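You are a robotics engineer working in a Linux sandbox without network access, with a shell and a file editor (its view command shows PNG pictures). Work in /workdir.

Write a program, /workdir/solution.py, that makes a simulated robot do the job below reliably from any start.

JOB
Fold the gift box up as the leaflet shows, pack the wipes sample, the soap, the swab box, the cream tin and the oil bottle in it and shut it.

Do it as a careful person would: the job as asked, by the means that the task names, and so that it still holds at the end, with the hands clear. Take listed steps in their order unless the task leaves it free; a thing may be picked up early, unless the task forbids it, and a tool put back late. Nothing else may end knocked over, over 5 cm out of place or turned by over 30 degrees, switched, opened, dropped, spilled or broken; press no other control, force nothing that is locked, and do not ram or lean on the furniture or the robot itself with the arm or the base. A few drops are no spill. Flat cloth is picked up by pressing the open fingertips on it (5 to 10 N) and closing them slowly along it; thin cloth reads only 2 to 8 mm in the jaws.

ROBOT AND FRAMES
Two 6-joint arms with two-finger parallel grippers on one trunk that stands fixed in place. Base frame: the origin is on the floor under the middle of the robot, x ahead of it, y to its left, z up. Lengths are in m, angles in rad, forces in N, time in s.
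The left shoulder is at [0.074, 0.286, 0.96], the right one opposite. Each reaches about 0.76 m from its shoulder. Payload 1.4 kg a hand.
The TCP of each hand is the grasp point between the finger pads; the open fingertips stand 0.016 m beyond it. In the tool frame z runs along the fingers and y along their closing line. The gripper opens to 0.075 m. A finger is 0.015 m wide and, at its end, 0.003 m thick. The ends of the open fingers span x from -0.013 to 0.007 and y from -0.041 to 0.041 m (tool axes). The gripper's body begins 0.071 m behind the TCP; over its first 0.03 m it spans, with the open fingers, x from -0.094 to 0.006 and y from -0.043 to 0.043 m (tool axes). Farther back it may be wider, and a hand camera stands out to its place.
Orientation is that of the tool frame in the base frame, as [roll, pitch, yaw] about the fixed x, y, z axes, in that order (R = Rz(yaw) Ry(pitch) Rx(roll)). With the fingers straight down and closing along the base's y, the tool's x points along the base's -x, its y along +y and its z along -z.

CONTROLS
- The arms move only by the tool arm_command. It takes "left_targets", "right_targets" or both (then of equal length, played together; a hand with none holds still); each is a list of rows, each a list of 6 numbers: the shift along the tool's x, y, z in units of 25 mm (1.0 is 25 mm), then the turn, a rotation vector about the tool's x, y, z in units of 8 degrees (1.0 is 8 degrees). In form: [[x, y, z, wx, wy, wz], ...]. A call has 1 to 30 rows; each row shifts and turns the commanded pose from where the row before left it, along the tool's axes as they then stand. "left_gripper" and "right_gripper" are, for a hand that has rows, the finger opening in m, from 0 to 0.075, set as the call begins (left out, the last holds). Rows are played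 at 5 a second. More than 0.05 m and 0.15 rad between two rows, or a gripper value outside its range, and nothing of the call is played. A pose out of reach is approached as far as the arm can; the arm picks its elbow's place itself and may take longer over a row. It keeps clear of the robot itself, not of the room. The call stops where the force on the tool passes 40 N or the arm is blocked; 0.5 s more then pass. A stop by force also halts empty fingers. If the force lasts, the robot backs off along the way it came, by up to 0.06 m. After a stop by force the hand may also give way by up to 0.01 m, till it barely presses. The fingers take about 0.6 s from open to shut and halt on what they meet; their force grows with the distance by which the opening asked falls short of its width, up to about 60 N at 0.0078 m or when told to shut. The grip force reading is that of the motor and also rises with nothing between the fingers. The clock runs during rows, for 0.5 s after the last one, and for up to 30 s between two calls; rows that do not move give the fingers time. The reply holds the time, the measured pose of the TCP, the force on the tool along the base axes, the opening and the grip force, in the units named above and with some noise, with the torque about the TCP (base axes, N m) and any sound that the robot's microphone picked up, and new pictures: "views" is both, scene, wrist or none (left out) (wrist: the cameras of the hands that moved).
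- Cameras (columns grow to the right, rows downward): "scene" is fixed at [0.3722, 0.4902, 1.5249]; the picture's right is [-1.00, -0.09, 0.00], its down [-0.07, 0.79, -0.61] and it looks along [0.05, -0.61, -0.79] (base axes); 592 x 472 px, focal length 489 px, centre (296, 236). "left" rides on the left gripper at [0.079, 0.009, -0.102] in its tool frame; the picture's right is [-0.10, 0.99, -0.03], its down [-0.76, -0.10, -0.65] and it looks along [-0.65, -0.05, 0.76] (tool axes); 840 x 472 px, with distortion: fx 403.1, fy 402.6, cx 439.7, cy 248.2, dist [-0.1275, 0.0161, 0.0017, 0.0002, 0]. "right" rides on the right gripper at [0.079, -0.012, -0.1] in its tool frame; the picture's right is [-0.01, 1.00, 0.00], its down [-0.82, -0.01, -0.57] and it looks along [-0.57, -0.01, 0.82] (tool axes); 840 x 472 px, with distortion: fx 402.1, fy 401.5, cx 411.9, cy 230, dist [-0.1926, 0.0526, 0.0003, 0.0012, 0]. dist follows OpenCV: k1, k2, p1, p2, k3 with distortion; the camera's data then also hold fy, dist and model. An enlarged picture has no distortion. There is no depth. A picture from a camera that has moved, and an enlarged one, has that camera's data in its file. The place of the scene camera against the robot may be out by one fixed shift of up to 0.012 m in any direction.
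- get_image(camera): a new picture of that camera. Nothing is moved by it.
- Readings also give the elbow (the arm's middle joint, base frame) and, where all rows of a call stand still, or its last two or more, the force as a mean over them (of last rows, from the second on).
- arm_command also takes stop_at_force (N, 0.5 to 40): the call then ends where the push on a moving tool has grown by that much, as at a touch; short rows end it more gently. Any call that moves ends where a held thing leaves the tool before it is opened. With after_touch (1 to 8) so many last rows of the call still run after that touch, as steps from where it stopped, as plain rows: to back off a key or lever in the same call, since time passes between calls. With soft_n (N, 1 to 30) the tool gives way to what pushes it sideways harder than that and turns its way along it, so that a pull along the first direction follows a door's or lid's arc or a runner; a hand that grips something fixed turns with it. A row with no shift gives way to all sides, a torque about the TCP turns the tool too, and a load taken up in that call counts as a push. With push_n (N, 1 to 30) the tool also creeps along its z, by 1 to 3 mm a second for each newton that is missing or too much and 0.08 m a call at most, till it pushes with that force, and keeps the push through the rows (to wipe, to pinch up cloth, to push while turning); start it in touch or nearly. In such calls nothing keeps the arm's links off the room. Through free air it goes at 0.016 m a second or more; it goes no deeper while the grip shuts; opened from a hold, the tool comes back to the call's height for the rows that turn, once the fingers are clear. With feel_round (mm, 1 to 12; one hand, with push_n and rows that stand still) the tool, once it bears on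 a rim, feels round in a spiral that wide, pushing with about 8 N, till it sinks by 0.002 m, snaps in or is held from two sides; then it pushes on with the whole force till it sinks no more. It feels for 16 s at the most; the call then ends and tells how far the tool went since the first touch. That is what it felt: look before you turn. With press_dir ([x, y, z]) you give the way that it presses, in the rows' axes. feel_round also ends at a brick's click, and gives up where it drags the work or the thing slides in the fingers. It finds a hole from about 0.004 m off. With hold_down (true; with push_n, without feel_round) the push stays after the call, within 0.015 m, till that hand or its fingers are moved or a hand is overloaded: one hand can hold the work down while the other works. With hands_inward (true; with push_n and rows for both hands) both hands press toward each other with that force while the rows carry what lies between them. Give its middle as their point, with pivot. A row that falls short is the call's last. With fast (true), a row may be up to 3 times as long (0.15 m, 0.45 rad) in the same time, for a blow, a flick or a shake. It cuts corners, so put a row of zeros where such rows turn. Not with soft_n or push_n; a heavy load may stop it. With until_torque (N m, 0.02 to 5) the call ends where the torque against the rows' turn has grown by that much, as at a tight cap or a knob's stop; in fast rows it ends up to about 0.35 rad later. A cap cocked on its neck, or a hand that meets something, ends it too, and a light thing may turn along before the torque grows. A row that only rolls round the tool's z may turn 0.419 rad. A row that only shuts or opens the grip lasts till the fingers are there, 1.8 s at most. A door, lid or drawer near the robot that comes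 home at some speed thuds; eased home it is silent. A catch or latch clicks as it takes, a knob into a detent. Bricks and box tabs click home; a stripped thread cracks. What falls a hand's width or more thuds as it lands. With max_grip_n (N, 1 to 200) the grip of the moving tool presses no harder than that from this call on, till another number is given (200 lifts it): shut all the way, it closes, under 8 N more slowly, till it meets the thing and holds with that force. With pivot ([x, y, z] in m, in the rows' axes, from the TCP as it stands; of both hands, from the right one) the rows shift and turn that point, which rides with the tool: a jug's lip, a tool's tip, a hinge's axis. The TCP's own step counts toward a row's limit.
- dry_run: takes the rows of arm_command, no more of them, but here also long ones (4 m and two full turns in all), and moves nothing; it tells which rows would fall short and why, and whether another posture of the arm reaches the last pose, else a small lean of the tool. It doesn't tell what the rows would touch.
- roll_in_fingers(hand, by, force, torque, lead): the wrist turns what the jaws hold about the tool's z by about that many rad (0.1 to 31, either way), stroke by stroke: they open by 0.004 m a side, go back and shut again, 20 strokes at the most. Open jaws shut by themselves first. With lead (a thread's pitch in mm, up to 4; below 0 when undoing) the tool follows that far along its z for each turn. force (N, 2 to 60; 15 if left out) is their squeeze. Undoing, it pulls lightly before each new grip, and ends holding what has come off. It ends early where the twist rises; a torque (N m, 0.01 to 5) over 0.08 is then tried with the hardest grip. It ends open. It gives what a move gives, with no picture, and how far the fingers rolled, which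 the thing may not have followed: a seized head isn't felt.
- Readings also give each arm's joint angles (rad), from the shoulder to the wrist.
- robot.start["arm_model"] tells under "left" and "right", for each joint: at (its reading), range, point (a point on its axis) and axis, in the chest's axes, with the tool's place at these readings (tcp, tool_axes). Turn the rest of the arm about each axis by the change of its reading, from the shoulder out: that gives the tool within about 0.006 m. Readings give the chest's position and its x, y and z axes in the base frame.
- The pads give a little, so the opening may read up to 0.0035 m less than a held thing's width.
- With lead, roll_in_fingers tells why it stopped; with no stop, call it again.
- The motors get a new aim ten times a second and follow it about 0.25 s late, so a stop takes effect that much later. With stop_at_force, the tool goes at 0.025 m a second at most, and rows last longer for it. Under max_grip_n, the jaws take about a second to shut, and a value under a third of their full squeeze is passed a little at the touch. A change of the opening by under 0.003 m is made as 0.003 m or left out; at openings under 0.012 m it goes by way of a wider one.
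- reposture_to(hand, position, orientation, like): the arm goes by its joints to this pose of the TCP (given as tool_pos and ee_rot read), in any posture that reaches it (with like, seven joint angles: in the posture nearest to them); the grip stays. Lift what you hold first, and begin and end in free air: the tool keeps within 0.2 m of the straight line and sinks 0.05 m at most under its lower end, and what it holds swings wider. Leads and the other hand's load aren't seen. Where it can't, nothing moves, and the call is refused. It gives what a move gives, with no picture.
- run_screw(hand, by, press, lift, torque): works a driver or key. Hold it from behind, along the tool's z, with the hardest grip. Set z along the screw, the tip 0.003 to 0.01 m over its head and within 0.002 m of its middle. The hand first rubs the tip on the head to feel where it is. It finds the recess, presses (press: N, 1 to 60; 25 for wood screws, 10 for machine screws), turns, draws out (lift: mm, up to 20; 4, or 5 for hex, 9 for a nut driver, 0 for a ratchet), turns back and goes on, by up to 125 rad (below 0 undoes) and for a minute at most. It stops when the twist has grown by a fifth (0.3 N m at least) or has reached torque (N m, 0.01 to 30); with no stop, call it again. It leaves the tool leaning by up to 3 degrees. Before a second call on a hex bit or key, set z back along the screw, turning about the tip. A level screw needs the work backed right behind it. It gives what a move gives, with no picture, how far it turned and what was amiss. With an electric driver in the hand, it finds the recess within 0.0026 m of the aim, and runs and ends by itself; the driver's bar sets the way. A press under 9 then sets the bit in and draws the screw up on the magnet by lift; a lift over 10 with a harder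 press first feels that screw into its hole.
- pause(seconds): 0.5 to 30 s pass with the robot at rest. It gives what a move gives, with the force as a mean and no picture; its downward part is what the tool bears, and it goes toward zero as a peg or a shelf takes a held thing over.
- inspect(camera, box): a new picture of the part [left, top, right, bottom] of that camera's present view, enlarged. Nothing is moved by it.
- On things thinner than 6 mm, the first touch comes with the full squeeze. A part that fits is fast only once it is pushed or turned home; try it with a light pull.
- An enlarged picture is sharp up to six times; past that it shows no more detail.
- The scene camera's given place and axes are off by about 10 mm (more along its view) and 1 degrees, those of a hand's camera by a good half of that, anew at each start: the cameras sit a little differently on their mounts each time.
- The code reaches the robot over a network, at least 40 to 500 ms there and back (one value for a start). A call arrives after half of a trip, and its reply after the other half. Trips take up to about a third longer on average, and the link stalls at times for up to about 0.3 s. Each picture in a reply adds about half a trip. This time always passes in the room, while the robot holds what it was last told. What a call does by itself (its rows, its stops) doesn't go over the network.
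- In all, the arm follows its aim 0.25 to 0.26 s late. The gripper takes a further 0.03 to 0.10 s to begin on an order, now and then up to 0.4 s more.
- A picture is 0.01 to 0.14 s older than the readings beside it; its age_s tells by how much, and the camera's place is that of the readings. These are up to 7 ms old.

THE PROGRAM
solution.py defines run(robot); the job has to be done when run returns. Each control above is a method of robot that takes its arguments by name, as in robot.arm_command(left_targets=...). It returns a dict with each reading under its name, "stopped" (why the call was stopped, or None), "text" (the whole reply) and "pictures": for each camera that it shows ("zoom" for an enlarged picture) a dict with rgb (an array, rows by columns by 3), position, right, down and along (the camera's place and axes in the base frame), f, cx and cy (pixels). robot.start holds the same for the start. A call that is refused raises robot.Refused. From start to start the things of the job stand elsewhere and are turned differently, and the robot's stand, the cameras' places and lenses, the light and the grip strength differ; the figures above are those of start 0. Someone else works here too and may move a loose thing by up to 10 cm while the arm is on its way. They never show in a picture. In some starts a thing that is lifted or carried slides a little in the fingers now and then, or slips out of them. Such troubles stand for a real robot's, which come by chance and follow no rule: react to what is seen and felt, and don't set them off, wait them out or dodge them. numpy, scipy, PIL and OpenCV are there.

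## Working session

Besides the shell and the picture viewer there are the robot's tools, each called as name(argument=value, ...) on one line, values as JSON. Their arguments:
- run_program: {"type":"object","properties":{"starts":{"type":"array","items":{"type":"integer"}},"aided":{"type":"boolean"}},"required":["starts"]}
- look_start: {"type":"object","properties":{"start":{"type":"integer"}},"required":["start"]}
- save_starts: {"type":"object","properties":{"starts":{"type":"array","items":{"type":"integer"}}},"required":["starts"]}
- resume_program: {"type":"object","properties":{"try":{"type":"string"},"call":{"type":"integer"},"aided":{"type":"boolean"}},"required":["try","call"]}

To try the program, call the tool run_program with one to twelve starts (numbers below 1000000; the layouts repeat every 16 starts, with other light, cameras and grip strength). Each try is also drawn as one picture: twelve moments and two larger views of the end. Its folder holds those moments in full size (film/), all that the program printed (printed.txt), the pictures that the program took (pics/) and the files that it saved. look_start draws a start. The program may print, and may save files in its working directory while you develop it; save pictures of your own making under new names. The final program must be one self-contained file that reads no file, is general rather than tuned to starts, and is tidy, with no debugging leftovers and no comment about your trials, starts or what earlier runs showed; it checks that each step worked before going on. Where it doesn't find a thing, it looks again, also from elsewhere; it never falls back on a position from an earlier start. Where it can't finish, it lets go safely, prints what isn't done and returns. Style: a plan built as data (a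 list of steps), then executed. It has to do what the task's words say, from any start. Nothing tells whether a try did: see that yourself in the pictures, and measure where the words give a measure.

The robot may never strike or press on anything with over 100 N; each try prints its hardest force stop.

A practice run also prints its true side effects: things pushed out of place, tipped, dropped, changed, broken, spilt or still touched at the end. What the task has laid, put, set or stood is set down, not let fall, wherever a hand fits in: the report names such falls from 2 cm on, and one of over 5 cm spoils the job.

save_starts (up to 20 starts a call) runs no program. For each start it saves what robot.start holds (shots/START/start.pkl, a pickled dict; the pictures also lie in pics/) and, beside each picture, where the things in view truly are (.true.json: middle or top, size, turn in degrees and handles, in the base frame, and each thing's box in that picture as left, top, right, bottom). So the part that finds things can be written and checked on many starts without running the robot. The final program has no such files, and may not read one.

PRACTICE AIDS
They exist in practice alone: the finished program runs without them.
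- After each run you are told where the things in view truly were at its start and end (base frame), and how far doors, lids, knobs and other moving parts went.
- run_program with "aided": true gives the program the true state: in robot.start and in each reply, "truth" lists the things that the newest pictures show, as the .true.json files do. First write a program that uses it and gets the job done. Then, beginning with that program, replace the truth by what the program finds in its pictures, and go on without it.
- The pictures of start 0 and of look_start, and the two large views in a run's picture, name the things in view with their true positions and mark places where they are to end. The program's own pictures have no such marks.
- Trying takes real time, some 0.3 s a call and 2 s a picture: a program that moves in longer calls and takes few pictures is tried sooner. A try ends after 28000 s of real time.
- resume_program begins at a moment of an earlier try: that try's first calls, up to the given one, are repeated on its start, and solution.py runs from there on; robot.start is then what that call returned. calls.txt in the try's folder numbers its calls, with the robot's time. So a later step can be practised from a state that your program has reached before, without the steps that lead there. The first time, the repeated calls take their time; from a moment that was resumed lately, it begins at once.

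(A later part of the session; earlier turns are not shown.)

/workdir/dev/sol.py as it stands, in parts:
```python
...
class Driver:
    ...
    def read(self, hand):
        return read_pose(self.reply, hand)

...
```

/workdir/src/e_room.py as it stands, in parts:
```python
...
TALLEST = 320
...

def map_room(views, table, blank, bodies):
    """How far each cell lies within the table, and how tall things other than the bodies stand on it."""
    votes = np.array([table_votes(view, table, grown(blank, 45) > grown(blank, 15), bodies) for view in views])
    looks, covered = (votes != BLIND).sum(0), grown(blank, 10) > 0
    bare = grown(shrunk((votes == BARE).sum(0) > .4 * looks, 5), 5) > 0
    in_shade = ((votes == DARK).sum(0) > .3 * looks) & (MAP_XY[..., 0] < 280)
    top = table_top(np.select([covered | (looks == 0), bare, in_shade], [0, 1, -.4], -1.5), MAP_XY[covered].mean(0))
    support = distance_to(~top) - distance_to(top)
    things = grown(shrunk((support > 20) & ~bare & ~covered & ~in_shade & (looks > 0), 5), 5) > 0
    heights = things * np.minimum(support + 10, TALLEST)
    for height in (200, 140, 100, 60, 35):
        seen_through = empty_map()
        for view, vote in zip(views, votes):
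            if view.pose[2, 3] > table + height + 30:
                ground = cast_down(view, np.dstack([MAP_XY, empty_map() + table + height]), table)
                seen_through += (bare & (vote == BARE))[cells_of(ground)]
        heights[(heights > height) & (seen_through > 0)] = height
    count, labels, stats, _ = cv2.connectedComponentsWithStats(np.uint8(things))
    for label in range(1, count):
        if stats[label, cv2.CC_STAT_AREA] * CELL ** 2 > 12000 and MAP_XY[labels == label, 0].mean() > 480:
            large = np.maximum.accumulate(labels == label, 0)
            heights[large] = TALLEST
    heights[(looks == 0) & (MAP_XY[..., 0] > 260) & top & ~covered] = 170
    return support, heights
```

```bash
cd /workdir; cat src/gg_watch.py src/i_steps.py; cat dev/harness.py
```

```text
# ---------------------------------------------------------------- looking

class Watcher(Worker):
    """Finds out where things are."""

    def __init__(self, robot):
        super().__init__(robot)
        self.lenses = {hand: View(robot.start['pictures'][hand], hand, self.driver.read(hand)) for hand in HANDS}
        self.views, self.sightings = [], []

    def picture(self, hand):
        reply = self.driver.robot.get_image(camera=hand)
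        read = read_pose(reply, hand) if hand + '_tool_pos' in reply else self.driver.read(hand)
        other_arm = arm_balls(OTHER[hand], self.driver.joints(OTHER[hand]))
        return self.corrected(View(reply['pictures'][hand], hand, read, self.driver.opening(hand), other_arm))

    def corrected(self, view):
        view.pose, view.cast = self.arms[view.hand].true_camera(view.read, view.given), self.lenses[view.hand].cast
        return view

    def lookouts(self, hand, middle, heights, count):
        """Poses round a spot that the hand is free to take, and the joint angles for them."""
        low, high = [-400, -400, heights[0], -180, 0, -180], [400, 400, heights[1], 180, 50, 180]
        x, y, z, way, lean, roll = self.chance.uniform(low, high, (count, 6)).T
        poses = at(middle[0] + x, middle[1] + y, self.table + z) @ rz(way) @ ry(lean) @ rz(roll)
        joints = self.arms[hand].joints(poses)
        free = joint_room(joints) > 4
        room = partial(self.room_for, hand, other_joints=self.driver.joints(OTHER[hand]), relief=self.relief())
        free[free] = in_batches(room, joints[free]) > 30
        return poses[free], joints[free]

    def take_watch(self, hand, points, eyes=()):
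        """Moves a hand to where its camera sees the points well, from another side than the eyes; gives the camera's place."""
        middle, lens = points.mean(0), self.lenses[hand]
        poses, joints = self.lookouts(hand, middle, (130, 330), 16000)
        if not len(poses):
            raise Mishap('there is no place to look from')
        cameras = (poses @ inv(lens.read) @ lens.given)[:, :3, 3]
        rays = (cameras - middle) / norm(cameras - middle)[:, None]
        merit = (2 * in_sight(lens, poses, points).mean(1) - norm(cameras - middle) / 600 + np.minimum(rays[:, 2], .88)
                 - np.abs(joints - self.driver.joints(hand)).max(1) / 700)
        for eye in eyes:
            merit -= rays @ (eye - middle) / norm(eye - middle)
        if len(eyes) % 2:
            merit -= 2 * shadowed(eyes[-1], points, arm_balls(hand, joints)).mean(1)
        other_arm = arm_balls(OTHER[hand], self.driver.joints(OTHER[hand]))
        best = max(np.argsort(-merit)[:60], key=lambda i: merit[i] - 2 * np.mean(
            behind_trunk(cameras[i], points) | shadowed(cameras[i], points, other_arm) & len(eyes) % 2))
        self.travel(hand, joints[best], settle=2)
        return cameras[best]

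    def look_round(self, hand, middle):
        """A view of the table round this spot."""
        self.take_watch(hand, np.c_[grid_round(np.array(middle), 150, 60).reshape(-1, 2), np.full(36, self.table)])
        return self.picture(hand)

    def spot_blank(self):
        """Finds the blank roughly, by the scene camera or else by looking round with the hands."""
        self.fixed = np.where(MAP_XY[..., 0] < 480, 150, TALLEST).astype(np.float32)
        self.park()
        finds = [find_blank(View(self.driver.robot.get_image(camera='scene')['pictures']['scene']), self.table)]
        for hand, y in (('left', 250), ('left', 100), ('left', 400), ('right', 0)):
            if max(share for _, share in finds) < .6:
                finds.append(find_blank(self.look_round(hand, (370, y)), self.table))
        self.place, share = max(finds, key=lambda find: find[1])
        if share < .3:
            raise Mishap('the flat box is not to be seen')

    def blank_cells(self):
        return stamp(empty_map(), carry(self.box, np.pad(BLANK, ((0, 0), (0, 1)))), 1)

    def sight_blank(self, hand, count, heights, share):
        """Takes pictures of the blank from postures that differ as much as they can."""
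        self.park(OTHER[hand])
        poses, joints = self.lookouts(hand, carry(self.box, [[0, 50, 0]])[0], heights, 50000)
        shown = in_sight(self.lenses[hand], poses, carry(self.box, along_edges(BLANK, 30, 4)[0])).mean(1)
        merit = np.minimum(shown, share) - norm(poses[:, :2, 3] - self.place[:2]) / 3000
        joints = joints[np.argsort(-merit)[:max(20, len(poses) // 9)]]
        taken = [joints_for(hand, view.read) for view, _, _ in self.sightings if view.hand == hand]
        chosen = []
        for _ in range(min(count, len(joints))):
            apart = norm((joints[:, None] - np.array(taken + chosen or [joints.mean(0)])) * [1, 1, 1, 1.5, 2, .7]).min(1)
            chosen.append(joints[apart.argmax() if taken or chosen else apart.argmin()])
        while chosen:
            self.travel(hand, chosen.pop(np.abs(np.array(chosen) - self.driver.joints(hand)).max(1).argmin()), settle=2)
            self.note_blank(self.picture(hand))

    def note_blank(self, view):
        self.views.append(view)
        found = camera_on_blank(view, inv(self.box) @ view.pose)
        if found:
            self.sightings.append((view, *found))
            self.place, self.table = calibrate(self.arms, self.sightings, self.place, self.table)

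    def map_table(self):
        for hand, lens in self.lenses.items():
            lens.cast = colour_cast([self.corrected(view) for view in self.views if view.hand == hand], self.table, self.blank_cells())
        images = [(view, tints(self.corrected(view))) for view in self.views]
        self.gifts, self.fixed = {}, empty_map()
        for name in sorted(GIFTS, key=lambda name: GIFTS[name].tint is None):
            others = [] if GIFTS[name].tint else list(self.gifts.values())
            self.seek(name, images, *((np.mean(others, 0), 330) if others else (self.place, 700)))
        self.support, self.fixed = map_room(self.views, self.table, self.blank_cells(), list(map(self.gift_points, self.gifts)))

    def survey(self):
        """Finds the blank, the gifts and all else on the table, and gauges the arms and cameras by the blank."""
        self.spot_blank()
        self.fixed[self.blank_cells() > 0] = 0
        self.views, self.sightings = [], []
        for hand, outward in zip(HANDS, (1, -1)):
            self.sight_blank(hand, 5, (120, 300), .65)
            for x, y in ((330, 260), (480, 330), (370, 420)):
                self.views.append(self.look_round(hand, (x, carry(self.box, [[0, 50, 0]])[0, 1] + outward * y)))
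        self.map_table()
        for hand in reversed(HANDS):
            self.sight_blank(hand, 5, (45, 130), .45)
        self.map_table()

    def hidden(self, view, points):
        eye, *local = carry(inv(self.box), np.r_[[view.pose[:3, 3]], points])
        return behind_robot(view, points) | behind_panels(eye, np.reshape(local, (-1, 3)), panel_frames(self.angles))

    def seek(self, name, images, middle, reach):
        """Notes the place of a gift if the images show it near this spot, and tells whether they do."""
        taken = np.maximum(self.fixed, self.gift_heights(self.gifts.keys() - {name})) > 0
        spot = partial(spot_gift, GIFTS[name], images, self.table, hidden=self.hidden, taken=shrunk(taken, 5))
        rough, _ = spot(grid_round(middle, reach, CELL), range(0, 360, 20))
        place, match = spot(grid_round(rough, 66, 1.5), range(-180, 180, 3))
        if match > .45:
            self.gifts[name] = place
        return match > .45

    def confirm(self, name, hand):
        """Checks by the camera of the hand above a gift that it lies there."""
        view = self.picture(hand)
        if not self.seek(name, [(view, tints(view))], self.gifts[name], 130):
            del self.gifts[name]
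            raise Mishap(f'the {name} is not where it should be')

    def search(self, name):
        """Looks for a lost gift all over the table, beginning at the box."""
        spots = sorted(product((300, 480), range(-350, 500, 200)), key=lambda spot: norm(spot - self.place[:2]))
        for middle in [self.place[:2]] * 2 + spots:
            hand = 'left' if middle[1] > 0 else 'right'
            self.park(OTHER[hand])
            view = self.look_round(hand, middle)
            if self.seek(name, [(view, tints(view))], np.array(middle), 250):
                return
        raise Mishap(f'the {name} is not to be found')

    def look(self):
        """Finds anew where the box lies, how it is folded and where the gifts near it are."""
        angles = {**self.angles, **self.expected}
        points = np.r_[self.chance.choice(box_points(angles), 35), self.chance.choice(box_points(angles, self.expected or PANELS), 25)]
        views, eyes = [], []
        for _ in range(3):
            for hand in sorted(HANDS, key=lambda hand: self.driver.read(hand)[2, 3]):
                eyes.append(self.take_watch(hand, carry(self.box, points), eyes))
            views += [self.picture(hand) for hand in HANDS]
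            if self.track(views):
                break
        images = [(view, tints(view)) for view in views]
        for name, place in list(self.gifts.items()):
            self.seek(name, images, place, 150)
# ---------------------------------------------------------------- the plan

@dataclass
class Fold:
    """A step that folds. It `leaves` panels at about these angles, and has worked once they have those it `needs`."""
    part: str
    what: str
    ways: callable
    leaves: dict
    needs: dict

    def done(self, job):
        return all(max(map(job.angles.get, np.atleast_1d(names))) >= angle for names, angle in self.needs.items())

    def do(self, job):
        job.work_on_box(job.prepare(self.ways), self.leaves)


@dataclass
class Pack:
    part: str
    what: str = 'pack it'

    def done(self, job):
        return job.in_box(self.part)

    def do(self, job):
        job.pack(self.part)


TILTS, WIDE_TILTS, VEERS = (-15, 0, 15), (-30, -15, 0, 15, 30), (-30, 0, 30)


def ways(knack, *choices, **terms):
    """Gives, for the panels' angles, the ways to do a knack with each mix of the choices."""
    return lambda angles: Ways(variants(partial(knack, angles), *choices), **terms)


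def floor_holds(y, heading, lean):
    stances = variants(leaning, (heading - 40, heading, heading + 40), [lean], ALL_SPINS)
    return variants(hold_down, HANDS, [(0, y, 2 * HALF_BOARD)], stances)


def side_steps(side):
    wall, ears = side + ' side', (side + ' front ear', side + ' back ear')

    def levers(angles):
        return ways(lever_side, [max(ears, key=angles.get)], HANDS, SPINS, [64], moved=wall)(angles)

    return [
        Fold(wall, 'bend an ear up', ways(nip_ear, ears, HANDS, SPINS, moved=wall, rests=ears), dict.fromkeys(ears, 10), {ears: 9}),
        Fold(wall, 'lever it up by that ear', levers, {wall: 30}, {wall: 18}),
        Fold(wall, 'stand it up', ways(partial(clamp_over, goal=112, moment=220, press=3, wait=8),
                                       [wall], HANDS, SPINS, (15, 35), WIDE_TILTS, moved=wall), {wall: 62}, {wall: 52})]


def crease_step(wall):
    return Fold(wall + "'s crease", 'press it home', ways(partial(clamp_over, goal=133, moment=220, press=3, wait=22),
                                                          [wall], HANDS, SPINS, (0, 15, 35), WIDE_TILTS, moved=wall), {wall: 80}, {wall: 73})


def ear_step(ear):
    return Fold(ear, 'turn it in', ways(twist_ear, [ear], HANDS, SPINS, moved=ear), {ear: 93}, {ear: 82})


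def front_steps():
    wall, top, inner, ears = 'front wall', 'wall top', 'inner wall', ('left front ear', 'right front ear')
    holds = floor_holds(24, 90, 38)
    locked = dict.fromkeys((wall, top, inner, 'left side', 'right side', *ears), 89)
    return [
        Fold(wall, 'start its fold', ways(tip_box, ears, HANDS, SPINS, [48], rests=(wall, top, inner)), {wall: 24}, {wall: 14}),
        Fold(wall, 'push it up', ways(partial(push_up, goal=86, reach=78, moment=250, wait=8),
                                      [wall], HANDS, ALL_SPINS, VEERS, holds=holds, moved=wall), {wall: 44}, {wall: 34}),
        Fold(wall, 'bend its top over', ways(partial(clamp_over, goal=132, moment=370, press=13, wait=5, depth=-3, squeeze=36),
                                             [top], HANDS, SPINS, [30], TILTS, moved=wall), {wall: 38, top: 55}, {top: 40}),
        Fold(wall, 'tuck the inner wall in', ways(tuck_front, HANDS, SPINS, TILTS, holds=holds, moved=wall),
             locked, {wall: 82, top: 70, inner: 75})]


def wing_steps(wing):
    return [
        Fold(wing, 'start its fold', ways(partial(clamp_over, goal=108, moment=220, press=1, wait=3),
                                          [wing], HANDS, SPINS, [40], WIDE_TILTS, moved='back wall'), {wing: 58}, {wing: 40}),
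        Fold(wing, 'crease it', ways(partial(sweep_over, goal=165, wait=18),
                                     [wing], HANDS, SPINS, TILTS, moved='back wall', rests=('lid',)), {wing: 98}, {wing: 88})]


def closings(angles):
    stances = (0, 0), (0, 30), (180, 0), (180, -30), (90, -30), (90, 0), (90, 30)
    holds = [tuck_flap(angles, hand, *stance) for hand in HANDS for stance in stances]
    return ways(shut_lid, HANDS, SPINS, TILTS, holds=holds, moved='back wall', turns='whhwhhbbb')(angles)


def make_plan(far, near):
    """The steps in the leaflet's order. Those for one part follow each other, and each makes the earlier ones needless."""
    back, back_ears = 'back wall', ('left back ear', 'right back ear')
    return [
        *side_steps(far), *side_steps(near),
        *(crease_step(side + ' side') for side in (near, far)),
        *(ear_step(f'{side} {end} ear') for side in (far, near) for end in ('back', 'front')),
        *front_steps(),
        Fold(back, 'start its fold', ways(tip_box, back_ears, HANDS, SPINS, [45], rests=('lid',)), {back: 18}, {back: 12}),
        Fold('flap', 'fold it in', ways(partial(clamp_over, goal=128, moment=340, press=3.5, wait=5),
                                        ['flap'], HANDS, SPINS, [35], TILTS, moved=back), {'flap': 63}, {'flap': 52}),
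        *wing_steps(near + ' wing'), *wing_steps(far + ' wing'),
        Fold(back, 'push it up', ways(partial(push_up, goal=98, reach=135, moment=330, wait=15),
                                      [back], HANDS, ALL_SPINS, VEERS, holds=floor_holds(-10, -90, 30), moved=back), {back: 47}, {back: 36}),
        *map(Pack, GIFTS),
        Fold('lid', 'shut it with the wings and the flap inside', closings, {back: 88, 'lid': 93, 'flap': 86}, {back: 82, 'lid': 84})]


def pending(job, steps):
    """The step of one part that is next, or None once the last has worked."""
    return next(iter(steps[max((i + 1 for i, step in enumerate(steps) if step.done(job)), default=0):]), None)


def execute(job, plan):
    """Works through the plan, looking after each step whether it has worked; gives the parts that are left undone."""
    parts = [(part, list(steps)) for part, steps in groupby(plan, lambda step: step.part)]
    for i, (part, steps) in enumerate(parts):
        for _ in range(4 + 2 * len(steps)):
            step = pending(job, steps)
            if step:
                print(f'{part}: {step.what}')
                job.attempt(step)
        if pending(job, steps):
            return [part for part, _ in parts[i:]]
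    return []
import sys,pickle,glob,time,os
sys.path.insert(0,'/workdir/dev')
import sol
from sol import *
np.set_printoptions(precision=1,suppress=True,linewidth=170)
TRUE={n:'gift box '+{'flap':'lid flap','left wing':'left lid wing','right wing':'right lid wing'}.get(n,n) for n in FLAT}
SH={n:''.join(w[0] for w in n.split()) if ' ' in n else n for n in FLAT}
def P(*a):
    with open('out.txt','a') as f: print(*a,file=f)
def load(run):
    out=[]
    with open(glob.glob(f'/workdir/runs/{run}*/log.pkl')[0],'rb') as f:
        while True:
            try: out.append(pickle.load(f))
            except EOFError: return out
def tr(d):
    s=' '.join(f"{SH[k]}={d[v]['now']:.0f}" for k,v in TRUE.items() if v in d and abs(d[v]['now'])>1.5); b=d.get('gift box')
    return (f"box {np.round(np.array(b['centre'])*1000).astype(int)} {b['yaw']:.0f} "+(f"tilt {b['tilt']} " if b['tilt'] else '') if b else '')+s
class Tap:
    def __init__(s,robot,n=0):
        s.r=robot; s.start=robot.start; s.Refused=robot.Refused; s.n=n; s.truth={}; s.note('start',{},robot.start)
    def note(s,name,kw,r):
        if 'heard' in r: P('  heard',r['heard'])
        for t in r.get('truth') or []: s.truth[t['name']]=dict(t,_n=s.n)
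        with open('log.pkl','ab') as f: pickle.dump(dict(n=s.n,name=name,kw=kw,r=dict(r,pictures={k:dict(p,rgb=cv2.imencode('.jpg',np.uint8(p['rgb']))[1]) for k,p in (r.get('pictures') or {}).items()})),f)
    def __getattr__(s,name):
        if name.startswith('__'): raise AttributeError(name)
        def f(**kw):
            r=getattr(s.r,name)(**kw); s.n+=1; s.note(name,kw,r); return r
        return f
def save(w,tag='',quiet=False):
    t=w.driver.robot; w.driver.robot=None; w.driver.reply=dict(w.driver.reply)
    pickle.dump((w.__dict__,t.truth),open(f'ck{t.n}.pkl','wb')); w.driver.robot=t
    if not quiet: P('ck',t.n,tag,'t',w.driver.reply['clock'])
def ck(run,n=None,cls=None):
    f=sorted(glob.glob(f'/workdir/runs/{run}*/ck{n or "*"}.pkl'),key=os.path.getmtime)[0]
    w=object.__new__(cls or Worker); w.__dict__,w.truth0=pickle.load(open(f,'rb')); return w
def restore(robot,run,n,cls=None):
    w=ck(run,n,cls); w.driver.robot=Tap(robot,n); w.driver.robot.truth={**w.truth0,**({} if hasattr(type(robot),'mock') else w.driver.robot.truth)}; return w

def true_place(T):
    b=T['gift box']; c=np.array(b['centre'])*1000; yaw=b['yaw']
    v=[]
    for k in ('front wall','back wall','left side','right side'):
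        t=T.get(TRUE[k])
        if t and t.get('_n')==b.get('_n'):
            d=np.array(t['pivot'])*1000-c; h=PANELS[k].hinge; v.append((wrap(atan2(d[1],d[0])-atan2(h[1],h[0])-yaw),norm(np.array(h))**2))
    if v: yaw+=np.clip(sum(a*b for a,b in v)/(sum(b for a,b in v)+80**2),-.5,.5)
    return at(c[0],c[1],0)@rz(yaw)

def _get(v): return dict(v.__dict__,rgb=cv2.imencode('.png',v.rgb,[cv2.IMWRITE_PNG_COMPRESSION,1])[1])
def _set(v,d): v.__dict__.update(d); v.rgb=v.rgb if v.rgb.ndim==3 else cv2.imdecode(v.rgb,1)
View.__getstate__,View.__setstate__=_get,_set
def short(A,B={}): return ' '.join(f'{SH[k]}={v:.0f}' for k,v in A.items() if abs(v-B.get(k,0))>2.5)
def I(v): return str(np.round(v).astype(int).tolist()).replace(' ','')
class Dev(Planner):
    """aided: the box comes from the truth. lines: S step, T trouble, rest indented"""
    aided=True; shots=(); i=0
    def true_state(s):
        T=s.driver.robot.truth
        if not hasattr(s,'fix'): s.fix=at(*s.place[:2])@rz(s.place[2])@inv(true_place(T))
        return place_of(s.fix@true_place(T)),{k:T[v]['now'] if v in T else 0 for k,v in TRUE.items()}
    def zoom(s,pts=None):
        v=s.scene0; u=v.project(carry(s.box,box_points(s.angles) if pts is None else pts)); lo,hi=u.min(0)-14,u.max(0)+14
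        with suppress(s.driver.robot.Refused): s.driver.robot.inspect(camera='scene',box=[int(max(0,lo[0])),int(max(0,lo[1])),int(min(v.rgb.shape[1],hi[0])),int(min(v.rgb.shape[0],hi[1]))])
    def survey(s):
        s.scene0=View(s.driver.robot.start['pictures']['scene']); super().survey()
        P('S survey',I(s.place),round(s.table,1),len(s.sightings),len(s.gifts))
        if s.driver.robot.truth: s.true_state()
        save(s); s.views=s.sightings=[]
    def look(s): s.n0=s.driver.robot.n; super().look()
    def track(s,views):
        T=s.driver.robot.truth; rec=dict(n=s.driver.robot.n,views=views,table=s.table,place=s.place,angles=dict(s.angles),expected=dict(s.expected),gifts=dict(s.gifts)); ok=True
        if not s.aided: ok=super().track(views); rec['found']=s.place,dict(s.angles)
        if T:
            for k in range(3):
                miss=[n for n in FLAT if T.get(TRUE[n],{}).get('_n',-1)<rec['n']-2]
                if miss: s.zoom(box_points(s.angles,[miss[-k%len(miss)]]))
            p,A=rec['true']=s.true_state(); rec['stale']=miss; rec['tilt']=T['gift box']['tilt']
            if s.aided: s.move_box(p); s.angles=A; s.expected={}
            else: P('  err',np.round(s.place-p,1),short({k:s.angles[k]-A[k] for k in A}),'' if ok else 'UNSURE')
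        with open('looks.pkl','ab') as f: pickle.dump(rec,f)
        return ok
    def confirm_box(s,hand):
        if not s.aided: return super().confirm_box(hand)
        v=s.picture(hand); p,A=s.true_state()
        with open('hovers.pkl','ab') as f: pickle.dump(dict(n=s.driver.robot.n,views=[v],table=s.table,place=s.place,angles=dict(s.angles),expected={},true=(p,A)),f)
        if norm(p[:2]-s.place[:2])>6: raise Mishap('the box has been moved')
    def confirm(s,name,hand):
        try: super().confirm(name,hand)
        finally:
            t=s.driver.robot.truth.get(name)
            if t: P('  gift',name,I(s.gifts.get(name,[0])),'true',I(place_of(s.fix@at(*np.array(t['centre'][:2])*1000)@rz(t['yaw']))),t['tilt'],t['foot_top_z'])
    def say(s,hand,tag='',key=None):
        d=s.driver; r=d.reply; H=inv(s.box)@s.arms[hand].true_pose(d.read(hand)); F=-s.box[:3,:3].T@r.get(hand+'_mean force',r[hand+'_ft_force'])
        e=f"d{I(H[:3,3]-key.pose[:3,3])} {norm(to_vector(inv(H)@key.pose)[3:]):.0f}deg"; T=d.robot.truth; ch=[]
        if T:
            now={k:T[v]['now'] for k,v in TRUE.items() if v in T}; last=getattr(s,'_last',{}); b=T['gift box']; now['box']=(*np.round(np.array(b['centre'])*1000).astype(int).tolist(),int(b['yaw']),b['tilt'])
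            ch=[k for k in now if k not in last or np.abs(np.subtract(now[k],last[k])).max()>1.1]; s._last={**last,**{k:now[k] for k in ch}}
        P(' ',d.robot.n,tag,hand[0],e,'F'+I(F),f"o{d.opening(hand):.1f} g{r[hand+'_grip_force']:.0f}",*[f"{SH[k]}={now[k]:.0f}" if k!='box' else I(now[k]) for k in ch if last])
    def do(s,m,frame):
        s.i+=1
        try: super().do(m,frame)
        finally:
            for p in (m,m.together):
                if p and not m.arrive: s.say(p.hand,s.i,p.keys[-1].placed(inv(s.box)@frame))
        if s.i in s.shots: s.zoom()
    def make_way(s,moves,frame):
        s.i=-1; k=moves[1 if len(moves)>1 and moves[1].hand==moves[0].hand else 0].keys[-1]
        P('  way',moves[0].hand,I(k.pose[:3,3]),'z',I(k.pose[:3,2]*10),'y',I(k.pose[:3,1]*10),'q',I(s.arms[moves[0].hand].joints(frame@k.pose))); super().make_way(moves,frame)
    def slide_for(s,*a):
        t=time.time(); m,way=super().slide_for(*a); P('M slide',m[0].hand,I(s.place),'->',I(place_of(way[-1])),f'{time.time()-t:.0f}s'); return m,way
    def put_aside(s,name,k):
        a=s.gifts[name]; super().put_aside(name,k); P('M aside',name,I(a),I(s.gifts[name]))
    def attempt(s,step):
        A=dict(s.angles); n=s.driver.robot.n; super().attempt(step); save(s,quiet=True)
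        P(f"S {n}-{s.driver.robot.n} {SH.get(step.part,step.part)} {step.what.split()[0]} {I(s.place)} {short(s.angles,A)}{'' if step.done(s) else ' FAILED'}")
def _print(*a):
    if a[0].startswith('  '): P('T',*a)
sol.print=_print
def resume(robot,run,n,cls=Dev):
    w=restore(robot,run,n,cls); w._last={}; w.views=w.sightings=[]; return w
def plan_of(w):
    if not hasattr(w,'sides'): w.sides=HANDS[::-1] if cos(w.place[2])>0 else HANDS
    return make_plan(*w.sides)
def go(w,first=0,last=None):
    t=time.time(); left=execute(w,plan_of(w)[first:last]); w.park(); P('S end',left[:1],'clock',w.driver.reply['clock'],'real',round(time.time()-t),'cpu',round(time.process_time()),'MB',__import__('resource').getrusage(0).ru_maxrss//1000)
SP=(0,180)
```

```bash
cd /workdir; cat src/h_plan.py; cat dev/mock.py dev/build dev/o dev/showmap.py
```

```text
# ---------------------------------------------------------------- finding a way

@dataclass
class Ways:
    """The ways to do a knack: moves from `work` and, if there are any, one of the `holds` by the other hand.

    The knack moves the panel `moved` with all that hangs on it; the panels in `rests` need the table under them.
    """
    work: list
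    holds: list = ()
    moved: str = None
    rests: tuple = ()
    turns: str = 'whh'

    def woven(self, work, hold):
        """The moves of both hands in one list; the first `turns` go to the work, the hold or both."""
        work, hold = iter(work), iter(hold)
        first = [replace(next(work), together=next(hold)) if who == 'b' else next(work if who == 'w' else hold) for who in self.turns]
        return [*first, *work, *hold]


def variants(knack, *choices):
    return [knack(*choice) for choice in product(*choices)]


def sampled(moves):
    """Keys that stand for the moves, and the hand's hull at each."""
    keys, hulls, opening = [], [], 75
    for move in moves:
        opening = np.mean(move.holds) if move.holds else opening if move.opening is None else move.opening
        for key in move.keys:
            hull = carry(key.pose, hand_points(opening))
            if not keys or key is move.keys[-1] and np.any(key.force) or norm(hull - hulls[-1]).max() > (
                    12 if key is move.keys[-1] else 50):
                keys.append(key)
                hulls.append(hull)
    return keys, np.array(hulls)


def hull_of(moves):
    return sampled(moves)[1].reshape(-1, 3)


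HAND_BLOCKS = np.array([[[0, -44, 150], [43, 50, 63]], [[0, 55, 124], [18, 46, 17]], [[0, -32, 74], [30, 38, 13]]])


def clears_box(moves, points):
    """Whether the body of the hand stays off the table and off these points of the box."""
    keys, hulls = sampled(moves)
    local = carry(inv(np.array([key.pose for key in keys])), points)
    touched = (np.abs(local[:, :, None] - HAND_BLOCKS[:, 0]) < HAND_BLOCKS[:, 1] + 5).all(-1).any()
    return not touched and hulls[:, hand_points(0)[:, 2] > 60, 2].min() > 8


def clears_walls(moves):
    """Whether the fingers stay within the walls of the box."""
    points = hull_of(moves)
    return (np.abs(points[points[:, 2] < 54, :2] - [0, 3]) < [116, 61]).all()


def cheapest_ways(usable, turning, toll):
    """Costs of sliding the box from the first place of a grid to each, and the node before each on the way.

    `usable` tells for each grip at which places it works, and `turning` whether it can turn the box;
    the nodes of an added last layer are the box let go.
    """
    nodes = np.arange(usable.size + toll.size).reshape(-1, *toll.shape)
    gripped, free = nodes[:-1][usable], np.broadcast_to(nodes[-1], usable.shape)[usable]
    links = [(free, gripped, np.where(turning, 300., 500.)[gripped // toll.size]), (gripped, free, np.ones(len(free)))]
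    for step in product((-1, 0, 1), repeat=3):
        both = usable & np.roll(usable, step, (1, 2, 3)) & (turning | (step[2] == 0))[:, None, None, None]
        links.append((np.roll(nodes[:-1], step, (1, 2, 3))[both], nodes[:-1][both],
                      np.broadcast_to(toll, both.shape)[both] + 20 * norm(step)))
    starts, ends, costs = (np.concatenate(column) for column in zip(*links))
    graph = csr_matrix((costs, (starts, ends)), (nodes.size, nodes.size))
    totals, before = dijkstra(graph, indices=usable.size, return_predecessors=True)
    return totals[usable.size:], before


class Planner(Watcher):
    """Picks the way to do a knack, and first shifts the box or the gifts where there is no room for any."""

    def __init__(self, robot):
        super().__init__(robot)
        self.pinned = set()

    def fixed_relief(self):
        return Relief(self.table, np.maximum(self.fixed, self.gift_heights(self.pinned & self.gifts.keys())))

    def margins(self, moves, frames, relief):
        """For the moves made in each of the frames: the leeway, roughly in degrees, and the arm's balls."""
        hand, (keys, hulls) = moves[0].hand, sampled(moves)
        joints = self.arms[hand].joints(frames[:, None] @ np.array([key.pose for key in keys]))
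        margin, balls = joint_room(joints).min(1) - 3, np.zeros(joints.shape[:2] + (len(BALL_RADII), 3))
        live = margin > 0
        if live.any():
            turns = np.swapaxes(frames[live, :3, :3], 1, 2)
            aims = strained(hand, joints[live], [key.force for key in keys] @ turns, [key.moment for key in keys] @ turns)
            balls[live] = arm_balls(hand, joints[live])
            margin[live] = np.min([
                margin[live], joint_room(aims).min(1), trunk_room(balls[live]).min(1) / 2 - 5,
                trunk_room(arm_balls(hand, aims)).min(1) / 2 - 5,
                relief.gap(carry(frames[live], hulls.reshape(-1, 3))).min(1) / 2 - 2,
                relief.gap(balls[live][:, :, OF_FOREARM]).min((1, 2)) / 2 - 25], 0)
        return margin, balls

    def best_ways(self, ways, frames, relief):
        """For each frame, the greatest leeway and the moves that have it."""
        still = box_points(self.angles, [name for name in PANELS if not hangs_on(name, ways.moved)])
        holds = [(hold, *self.margins(hold, frames, relief)) for hold in ways.holds if clears_box(hold, still)]
        found = [(np.full(len(frames), -1.), None)]
        for moves in filter(lambda moves: clears_box(moves, still), ways.work):
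            margin, balls = self.margins(moves, frames, relief)
            if not ways.holds:
                found.append((margin, moves))
            for hold, its_margin, its_balls in holds:
                both = np.minimum(margin, its_margin)
                live = both > 0
                if hold[0].hand != moves[0].hand and live.any():
                    for key in range(its_balls.shape[1]):
                        both[live] = np.minimum(both[live], arms_apart(balls[live], its_balls[live, key:key + 1]).min(1))
                        live = both > 0
                    found.append((both, ways.woven(moves, hold)))
        margins = np.array([margin for margin, _ in found])
        feet = [(0, 0), PANELS[ways.moved or 'floor'].hinge, *(corner * .7 for name in ways.rests for corner in PANELS[name].outline)]
        footing = self.support[cells_of(carry(frames, np.pad(feet, ((0, 0), (0, 1)))))].min(1)
        return np.minimum(margins.max(0), footing / 2), [found[i][1] for i in margins.argmax(0)]

    def grips(self):
        """Knacks that take hold of the box and slide it along a way."""
        walls = [name for name in ('left side', 'right side') if self.angles[name] > 52]
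        if self.angles['inner wall'] > 75:
            walls.append('front wall')
        grips = [partial(slide_box, self.angles, *choice) for choice in product(walls, HANDS, SPINS, (0, -20, 20))]
        spots = () if len(walls) > 2 else (-30, 50, 150) if self.angles['front wall'] < 10 else (50, 150)
        return grips + [partial(drag_blank, *choice) for choice in product(HANDS, spots, ALL_SPINS)]

    def slide_for(self, leeway, relief):
        """Moves that slide the box to or toward a place where there is leeway, and its poses on the way."""
        steps = [np.fft.fftfreq(count, 1 / count) * step for count, step in ((27, 20), (41, 20), (36, 10))]
        places = self.place + np.stack(np.meshgrid(*steps, indexing='ij'), -1)
        free = (np.abs(places[..., :2] - [370, 140]) < [170, 310]).all(-1) | (norm(places - self.place) < 30)
        frames, points = self.on_table(places), box_points(self.angles)
        few, to_gifts = points[::4], distance_to(self.gift_heights(self.loose_gifts()) > 0)

        def room_at(some):
            placed, footing = carry(some, few), self.support[cells_of(carry(some, [points.mean(0), [0, 0, 0]]))]
            return np.min([relief.gap(placed).min(1) - 15, np.where(few[:, 2] > 70, placed[..., 0] - 205, 99).min(1), footing.min(1) - 50], 0)

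        room, toll = in_batches(room_at, frames[free]), np.zeros(free.shape)
        toll[free] = 120 * in_batches(lambda some: to_gifts[cells_of(carry(some, few))].min(1) < 15, frames[free]) - 5 * np.minimum(room, 0)
        free[free] = room >= min(0, room[0] - 3)
        grips = [grip for grip in self.grips() if clears_box(grip([at()]), points)]
        usable = np.zeros((len(grips), *free.shape), bool)
        for i, grip in enumerate(grips):
            usable[i][free] = in_batches(lambda some: self.margins(grip([at()]), some, relief)[0], frames[free]) > 2
        costs, before = cheapest_ways(usable, np.array([grip.func is slide_box for grip in grips]), toll)
        frames, order = frames.reshape(-1, 4, 4), np.argsort(costs)[1:np.isfinite(costs).sum()]
        node, best = None, np.inf
        for first in range(0, len(order), 250):
            some = order[first:first + 250]
            if costs[some[0]] > best:
                break
            margin = leeway(frames[some])
            rating = np.where(margin > 1.5, costs[some] + 50 * np.maximum(7 - margin, 0), np.inf)
            if rating.min() < best:
                node, best = usable.size + some[rating.argmin()], rating.min()
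        if node is None:
            raise Mishap('there is no room for it')
        path = [node]
        while before[path[0]] != usable.size:
            path.insert(0, before[path[0]])
        leg = np.array(path[:np.argmax(np.array(path) >= usable.size)])
        way = frames[leg % free.size]
        return grips[leg[0] // free.size](list(inv(self.box) @ way)), way

    def grasps(self, name, relief=None):
        """The hand, spin and tilt of each way to take a gift, the best first."""
        gift, relief, frame = GIFTS[name], relief or self.relief(but=name), self.on_table(self.gifts[name])
        grasps = product(HANDS, range(0, 360, 30 if gift.round else 180), (0, -12, 12, -24, 24, -36, 36))
        rated = [(self.margins(take(gift, *grasp), frame[None], relief)[0][0], grasp) for grasp in grasps]
        return [grasp for margin, grasp in sorted(rated, key=lambda way: abs(way[1][2]) / 4 - min(way[0], 8)) if margin > 0]

    def gifts_near(self, points):
        return [name for name in self.loose_gifts()
                if name not in self.pinned and GIFTS[name].gap(carry(inv(self.on_table(self.gifts[name])), points)).min() < 9]

    def carry_gift(self, name, grasp, moves, frame, place):
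        """Takes a gift after a last look at it, and sets it down at its new place by these moves."""
        gift, hand, former = GIFTS[name], grasp[0], self.gifts[name]
        self.perform(take(gift, *grasp)[:1], self.on_table(former))
        self.confirm(name, hand)
        source, turned = self.gifts[name], wrap(2 * (self.gifts[name][2] - former[2])) / 2 * (not gift.round)
        if norm(source[:2] - former[:2]) > 15 or abs(turned) > 20:
            raise Mishap(f'the {name} has been moved')
        source[2] = former[2] + turned
        try:
            self.perform(take(gift, *grasp)[1:], self.on_table(source))
            self.perform(moves, frame)
        except Mishap:
            if abs(self.driver.opening(hand) - gift.size[1] + 3) < 7:
                self.perform(put(gift, *grasp), self.on_table(source))
            raise
        self.gifts[name] = place
        self.confirm(name, hand)

    def put_aside(self, name, keep_off):
        """Moves a gift away from these points; one that cannot be moved counts as fixed for the rest of the step."""
        gift, relief = GIFTS[name], self.relief(but=name)
        places = self.chance.uniform([200, -600, -180], [620, 600, 180], (6000, 3))
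        places = places[(self.support[cells_of(places)] > 50) & (distance_to(marked(keep_off))[cells_of(places)] > 65)]
        frames = self.on_table(places)
        clear = relief.gap(carry(frames, np.r_[along_edges(gift.outline, 20, 1)[0], [[0, 0, 0]]])).min(1)
        merit = norm(places[:, :2] - [370, 120]) - .5 * norm(places[:, :2] - self.gifts[name][:2]) + 4 * np.minimum(clear, 30)
        for grasp in self.grasps(name):
            good = (self.margins(put(gift, *grasp), frames, relief)[0] > 5) & (clear > 12)
            if good.any():
                place = places[good][merit[good].argmax()]
                return self.carry_gift(name, grasp, put(gift, *grasp), self.on_table(place), place)
        self.pinned.add(name)

    def make_room(self, moves, way):
        """Puts aside the gifts that these moves or the box on its way would meet, and tells whether there were any."""
        swept = np.r_[carry(self.box, hull_of(moves)), carry(way, box_points(self.angles)).reshape(-1, 3)]
        near = self.gifts_near(swept)
        for name in sorted(near, key=lambda name: -len(self.grasps(name))):
            self.put_aside(name, swept[swept[:, 2] < self.table + 60])
        return bool(near)

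    def shift_box(self, leeway, relief):
        moves, way = self.slide_for(leeway, relief)
        pinned = len(self.pinned)
        self.make_room(moves, way)
        if len(self.pinned) == pinned:
            self.work_on_box(moves)
            self.move_box(place_of(way[-1]))

    def prepare(self, make_ways):
        """The moves of a way that works, once all has been shifted for it."""
        for _ in range(15):
            ways, relief = make_ways(self.angles), self.fixed_relief()
            (margin,), (moves,) = self.best_ways(ways, self.box[None], relief)
            if margin <= 0:
                self.shift_box(lambda frames: self.best_ways(ways, frames, relief)[0], relief)
            elif not self.make_room(moves, self.box):
                return moves
            self.look()
        raise Mishap('the box does not come to a good place')

    def uncover(self, name):
        """The ways to take a gift, once the box or the other gifts no longer keep the hands from it."""
        for _ in range(4):
            if name not in self.gifts:
                self.search(name)
            grasps, relief = self.grasps(name), self.fixed_relief()
            if grasps:
                return grasps
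            for grasp in self.grasps(name, relief)[:1]:
                hull = carry(self.on_table(self.gifts[name]), hull_of(take(GIFTS[name], *grasp)))
                near = set(self.gifts_near(hull)) - {name}
                for other in near:
                    self.put_aside(other, hull)
                if not near:
                    gaps = distance_to(marked(hull))
                    self.shift_box(lambda frames: gaps[cells_of(carry(frames, box_points(self.angles)))].min(1) / 2 - 12, relief)
                    self.look()
        raise Mishap(f'the {name} cannot be got at')

    def work_on_box(self, moves, leaves=()):
        """Makes the moves, unless a look on arrival shows that the box has been moved."""
        self.make_way(moves, self.box)
        self.do(moves[0], self.box)
        self.confirm_box(moves[0].hand)
        try:
            for move in moves[1:]:
                self.do(move, self.box)
        finally:
            self.expected = dict(leaves)

    def pack(self, name):
        x, y, yaw = GIFTS[name].slot
        slot = at(x, y, 2 * HALF_BOARD) @ rz(yaw)
        pairs = []

        def ways(_):
            firsts = {(hand, tilt): spin for hand, spin, tilt in reversed(self.uncover(name))}
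            pairs[:] = [((hand, spin, tilt), put(GIFTS[name], hand, turned, tilt, slot)) for (hand, tilt), spin in firsts.items() for turned in SPINS]
            return Ways([moves for _, moves in pairs if clears_walls(moves)])

        moves = self.prepare(ways)
        self.carry_gift(name, next(grasp for grasp, its in pairs if its is moves), moves, self.box, place_of(self.box @ slot))

    def attempt(self, step):
        self.pinned = set()
        try:
            step.do(self)
        except Mishap as mishap:
            print(f'  trouble: {mishap}')
            self.let_go()
        self.look()
"""planning only: python mock.py RUN[@call] ..."""
import sys; sys.path.insert(0,'/workdir/dev')
from harness import *
import harness
OUT=[]; sol.print=lambda t:OUT.append(t) if t.startswith('  ') else None
class Dry(Planner):
    def do(s,m,frame):
        for p in (m,m.together):
            if p: s.driver.commanded[p.hand]=s.rows_of(p,frame)[-1]
    def travel(s,hand,goal,*a,**k): s.driver.commanded[hand]=hand_pose(hand,goal)
    def look(s):
        if len(s.expected)==2 and all('ear' in k for k in s.expected):
            h=min(HANDS,key=lambda h:s.driver.commanded[h][2,3]); y=(inv(s.box)@s.driver.commanded[h])[1,3]; s.expected={k:17 for k in s.expected if ('back' in k)==(y>0)}
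        s.angles.update(s.expected); s.expected={}; s.park(); s.move_box(s.place+s.chance.normal(0,[5,5,2]))
    def confirm(s,*a): pass
    def confirm_box(s,*a): pass
    def let_go(s): raise SystemError
    def slide_for(s,*a):
        try: m,way=super().slide_for(*a)
        except Mishap as e:
            L=e.__traceback__.tb_next.tb_frame.f_locals; pl=L['places'].reshape(-1,3); fr=L['free'].ravel(); o=L['order']; idx=np.nonzero(fr)[0][::3]; good=idx[in_batches(a[0],L['frames'][idx])>1.5]
            rg=lambda p:f'{len(p)}'+(I(p.min(0))+I(p.max(0)) if len(p) else '')
            OUT.append(f" at{I(s.place)} free {fr.sum()} start grips {L['usable'].reshape(len(L['usable']),-1)[:,0]*1} reach {rg(pl[o])} good {rg(pl[good])}"); raise
        OUT.append('>'+I(place_of(way[-1]))); return m,way
    def put_aside(s,name,k): super().put_aside(name,k); OUT.append('aside')
    def attempt(s,step): OUT.append('|'+SH.get(step.part,step.part[:5])); super().attempt(step)
def fresh(r,cls):
    w=ck(*r.split('@'),cls=cls)
    if not hasattr(w,'gifts'):
        w.expected={}; w.pinned=set()
        for v in w.views+list(w.lenses.values()): v.opening=75; v.cast=np.zeros(3,np.float32); v.other_arm=arm_balls(OTHER[v.hand],PARKED[OTHER[v.hand]])
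        w.map_table()
    return w
if __name__=='__main__':
  for r in sys.argv[1:]:
    w=fresh(r,Dry); w.park(); OUT[:]=[r,I(w.place)]; t=time.time()
    try: OUT.append(str(execute(w,plan_of(w))))
    except SystemError: pass
    print(''.join(OUT),f'{time.time()-t:.0f}s',__import__('resource').getrusage(0).ru_maxrss//1000,flush=True)
#!/bin/bash
cd /workdir; python - <<'P'
import glob
open('dev/sol.py','w').write('\n\n'.join(open(f).read() for f in sorted(glob.glob('src/*.py'))))
P
#!/bin/bash
cd /workdir/runs; for d in $(ls -d * | tail -${1:-1}); do echo "== $d"; sed -E 's/ +/ /g; s/\[ /[/g; s/ \]/]/g; s/ (fw|wt|iw|ls|rs|lfe|rfe|lbe|rbe)=(8[7-9]|9[0-3])//g' $d/out.txt | grep -E "${2:-.}"; done
import sys; sys.path.insert(0,'/workdir/dev')
from harness import *
def draw(w,T=None):
    im=np.zeros(w.fixed.shape+(3,),np.uint8); im[w.support>0]=(90,110,90)
    h=w.fixed; m=h>0; im[m]=cv2.applyColorMap(np.uint8(np.clip(h/TALLEST,0,1)*255),cv2.COLORMAP_JET)[m]
    im[w.blank_cells()>0]=(200,170,230); im[w.gift_heights(w.gifts)>0]=(0,200,0)
    im=cv2.resize(im,None,fx=2,fy=2,interpolation=cv2.INTER_NEAREST)
    for n,t in (T or {}).items():
        if 'gift' not in n and 'centre' in t:
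            c=(np.array(t['centre'][:2])*1000-MAP_CORNER)/CELL*2; cv2.circle(im,(int(c[1]),int(c[0])),3,(255,255,255),-1)
    return np.ascontiguousarray(im[::-1,::-1][20:360,:540])
if __name__=='__main__':
    ims=[]
    for r in sys.argv[1:]:
        w=ck(r,cls=Planner)
        if not hasattr(w,'gifts'):
            w.expected={}
            for v in w.views+list(w.lenses.values()): v.opening=75; v.cast=np.zeros(3,np.float32); v.other_arm=arm_balls(OTHER[v.hand],PARKED[OTHER[v.hand]])
        t=time.time(); w.map_table(); print(r,len(w.gifts),time.time()-t)
        im=draw(w,w.truth0); cv2.putText(im,r,(5,15),0,.5,(255,255,255)); ims.append(im)
    while len(ims)%3: ims.append(ims[0]*0)
    cv2.imwrite('/tmp/map.png',np.vstack([np.hstack(ims[i:i+3]) for i in range(0,len(ims),3)]))
```

```bash
cd /workdir; python - <<'P'
import re
s=open('src/e_room.py').read()
s=s.replace('''def map_room(views''','''def leaning_board(cells):
    """The heights over these cells of a board that leans back from their longest straight front edge."""
    depths = MAP_XY[cells] @ rz(np.arange(-45, 46, 3))[:, :2, 0].T
    depths -= np.percentile(depths, 1, 0)
    return np.clip(45 + 2.5 * depths[:, (depths < 15).sum(0).argmax()], 45, TALLEST)


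def map_room(views''')
s=s.replace("heights[large] = TALLEST","heights[large] = leaning_board(large)")
open('src/e_room.py','w').write(s)
P
dev/build; python dev/showmap.py 067_start{0,1,2,3,4,5,6} 032_start9 032_start11
```

```text
067_start0 5 7.134125471115112
067_start1 5 7.075606346130371
067_start2 5 6.323394298553467
067_start3 5 7.696180105209351
067_start4 5 7.506115913391113
067_start5 5 9.181493520736694
067_start6 5 8.432233572006226
032_start9 5 7.1270692348480225
032_start11 5 7.710926532745361
```

View /tmp/map.png

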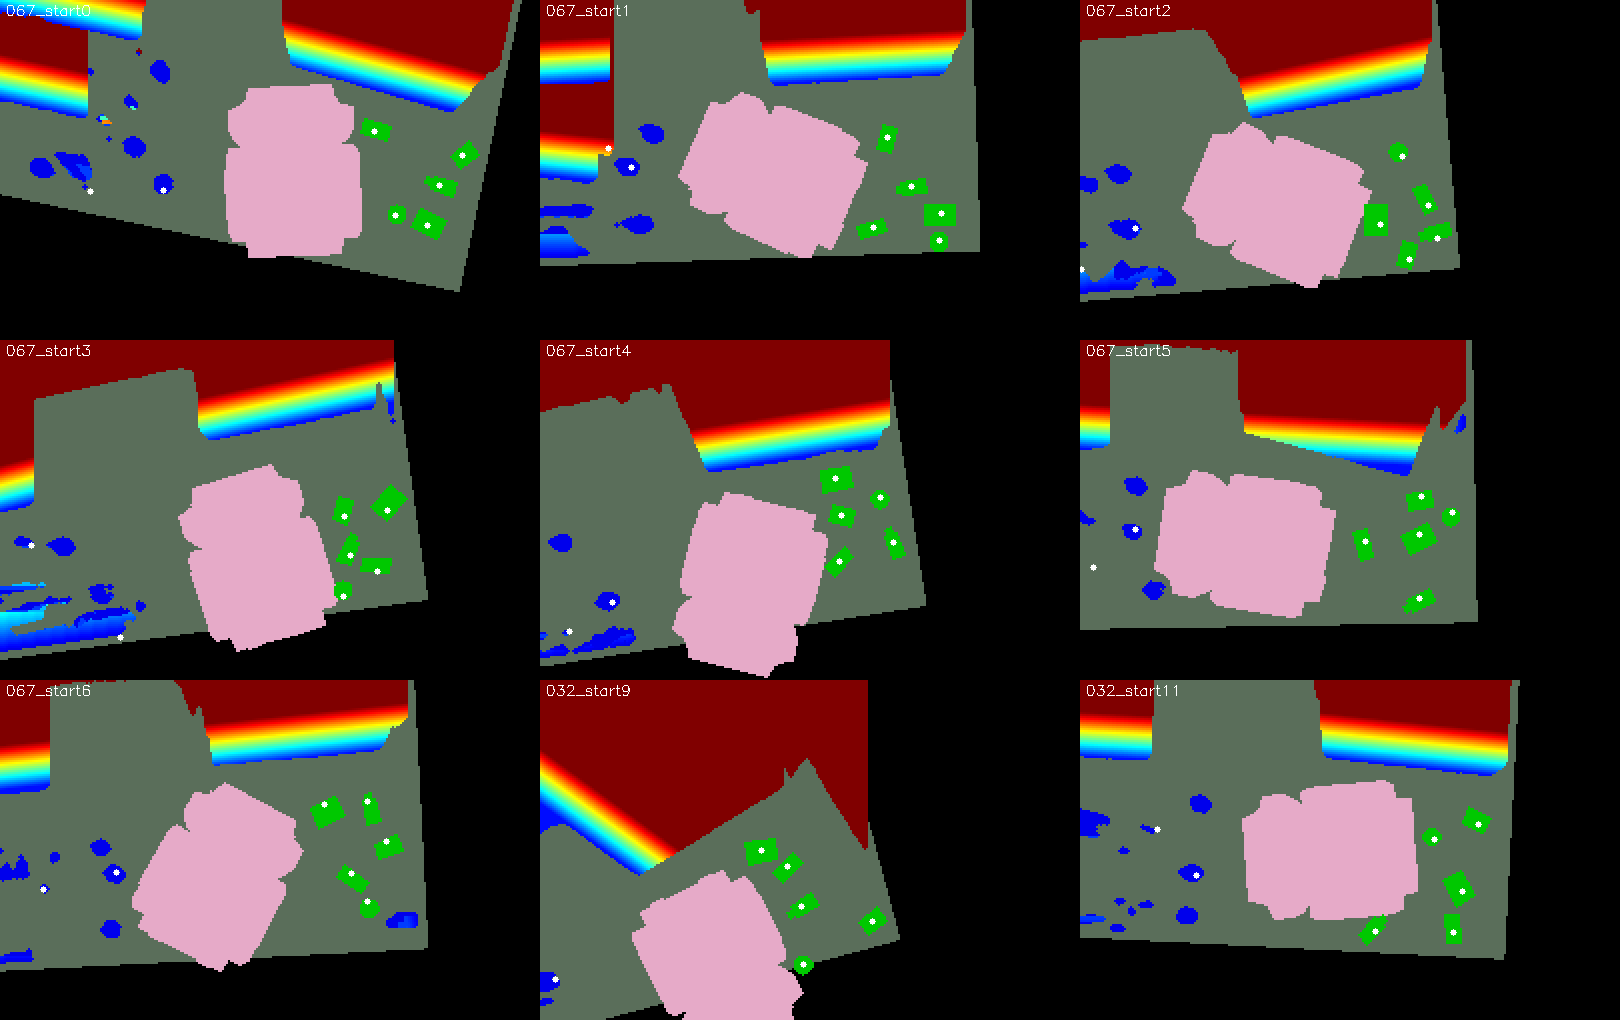

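```bash
cd /workdir; python - <<'P'
s=open('src/e_room.py').read()
s=s.replace('''            heights[large] = leaning_board(large)
''','''            leaflet = large & (MAP_XY[..., 1] < MAP_XY[covered, 1].mean() + 80)
            heights[large] = TALLEST
            if leaflet.sum() * CELL ** 2 > 30000:
                heights[leaflet] = leaning_board(leaflet)
''')
open('src/e_room.py','w').write(s)
P
dev/build; timeout 550 python dev/mock.py 067_start4 > /tmp/m4.txt 2>&1 & timeout 550 python dev/mock.py 032_start9 > /tmp/m9.txt 2>&1; wait; cat /tmp/m4.txt /tmp/m9.txt
```

```text
067_start4[335,263,75]|rsaside|rs>[368,262,70]|rs|ls|ls>[331,260,76]|ls|left |right|rbe>[342,295,68]|rfe>[336,278,9]|lbe>[404,278,7]|lfe|fw|fwaside|fw|fw>[360,171,14]|bw>[352,185,20]|flap|lw>[316,192,-39]|lw|rw>[288,165,-50]|rw|bw>[331,284,-173]|wipes|soap|swab |cream|oil b|lid>[337,190,-167][] 75s 354
032_start9[229,372,117]|lsaside|ls|ls|rs>[247,379,97]|rs>[233,335,114]|rs|right>[270,362,115]|left |lbe|lfe>[242,319,133]aside|rbe>[268,402,95]|rfe>[216,374,83]|fw|fw>[255,278,165]asideaside|fw>[260,242,131]aside|fw>[289,132,171]aside>[338,94,168]|bw>[387,123,136]|flap>[338,60,156]|rw>[289,168,-138]|rw|lw>[272,100,-116]|lw|bw>[282,161,-142]|wipes|soap|swab |cream>[305,149,-163]|oil b|lid[] 74s 308
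```

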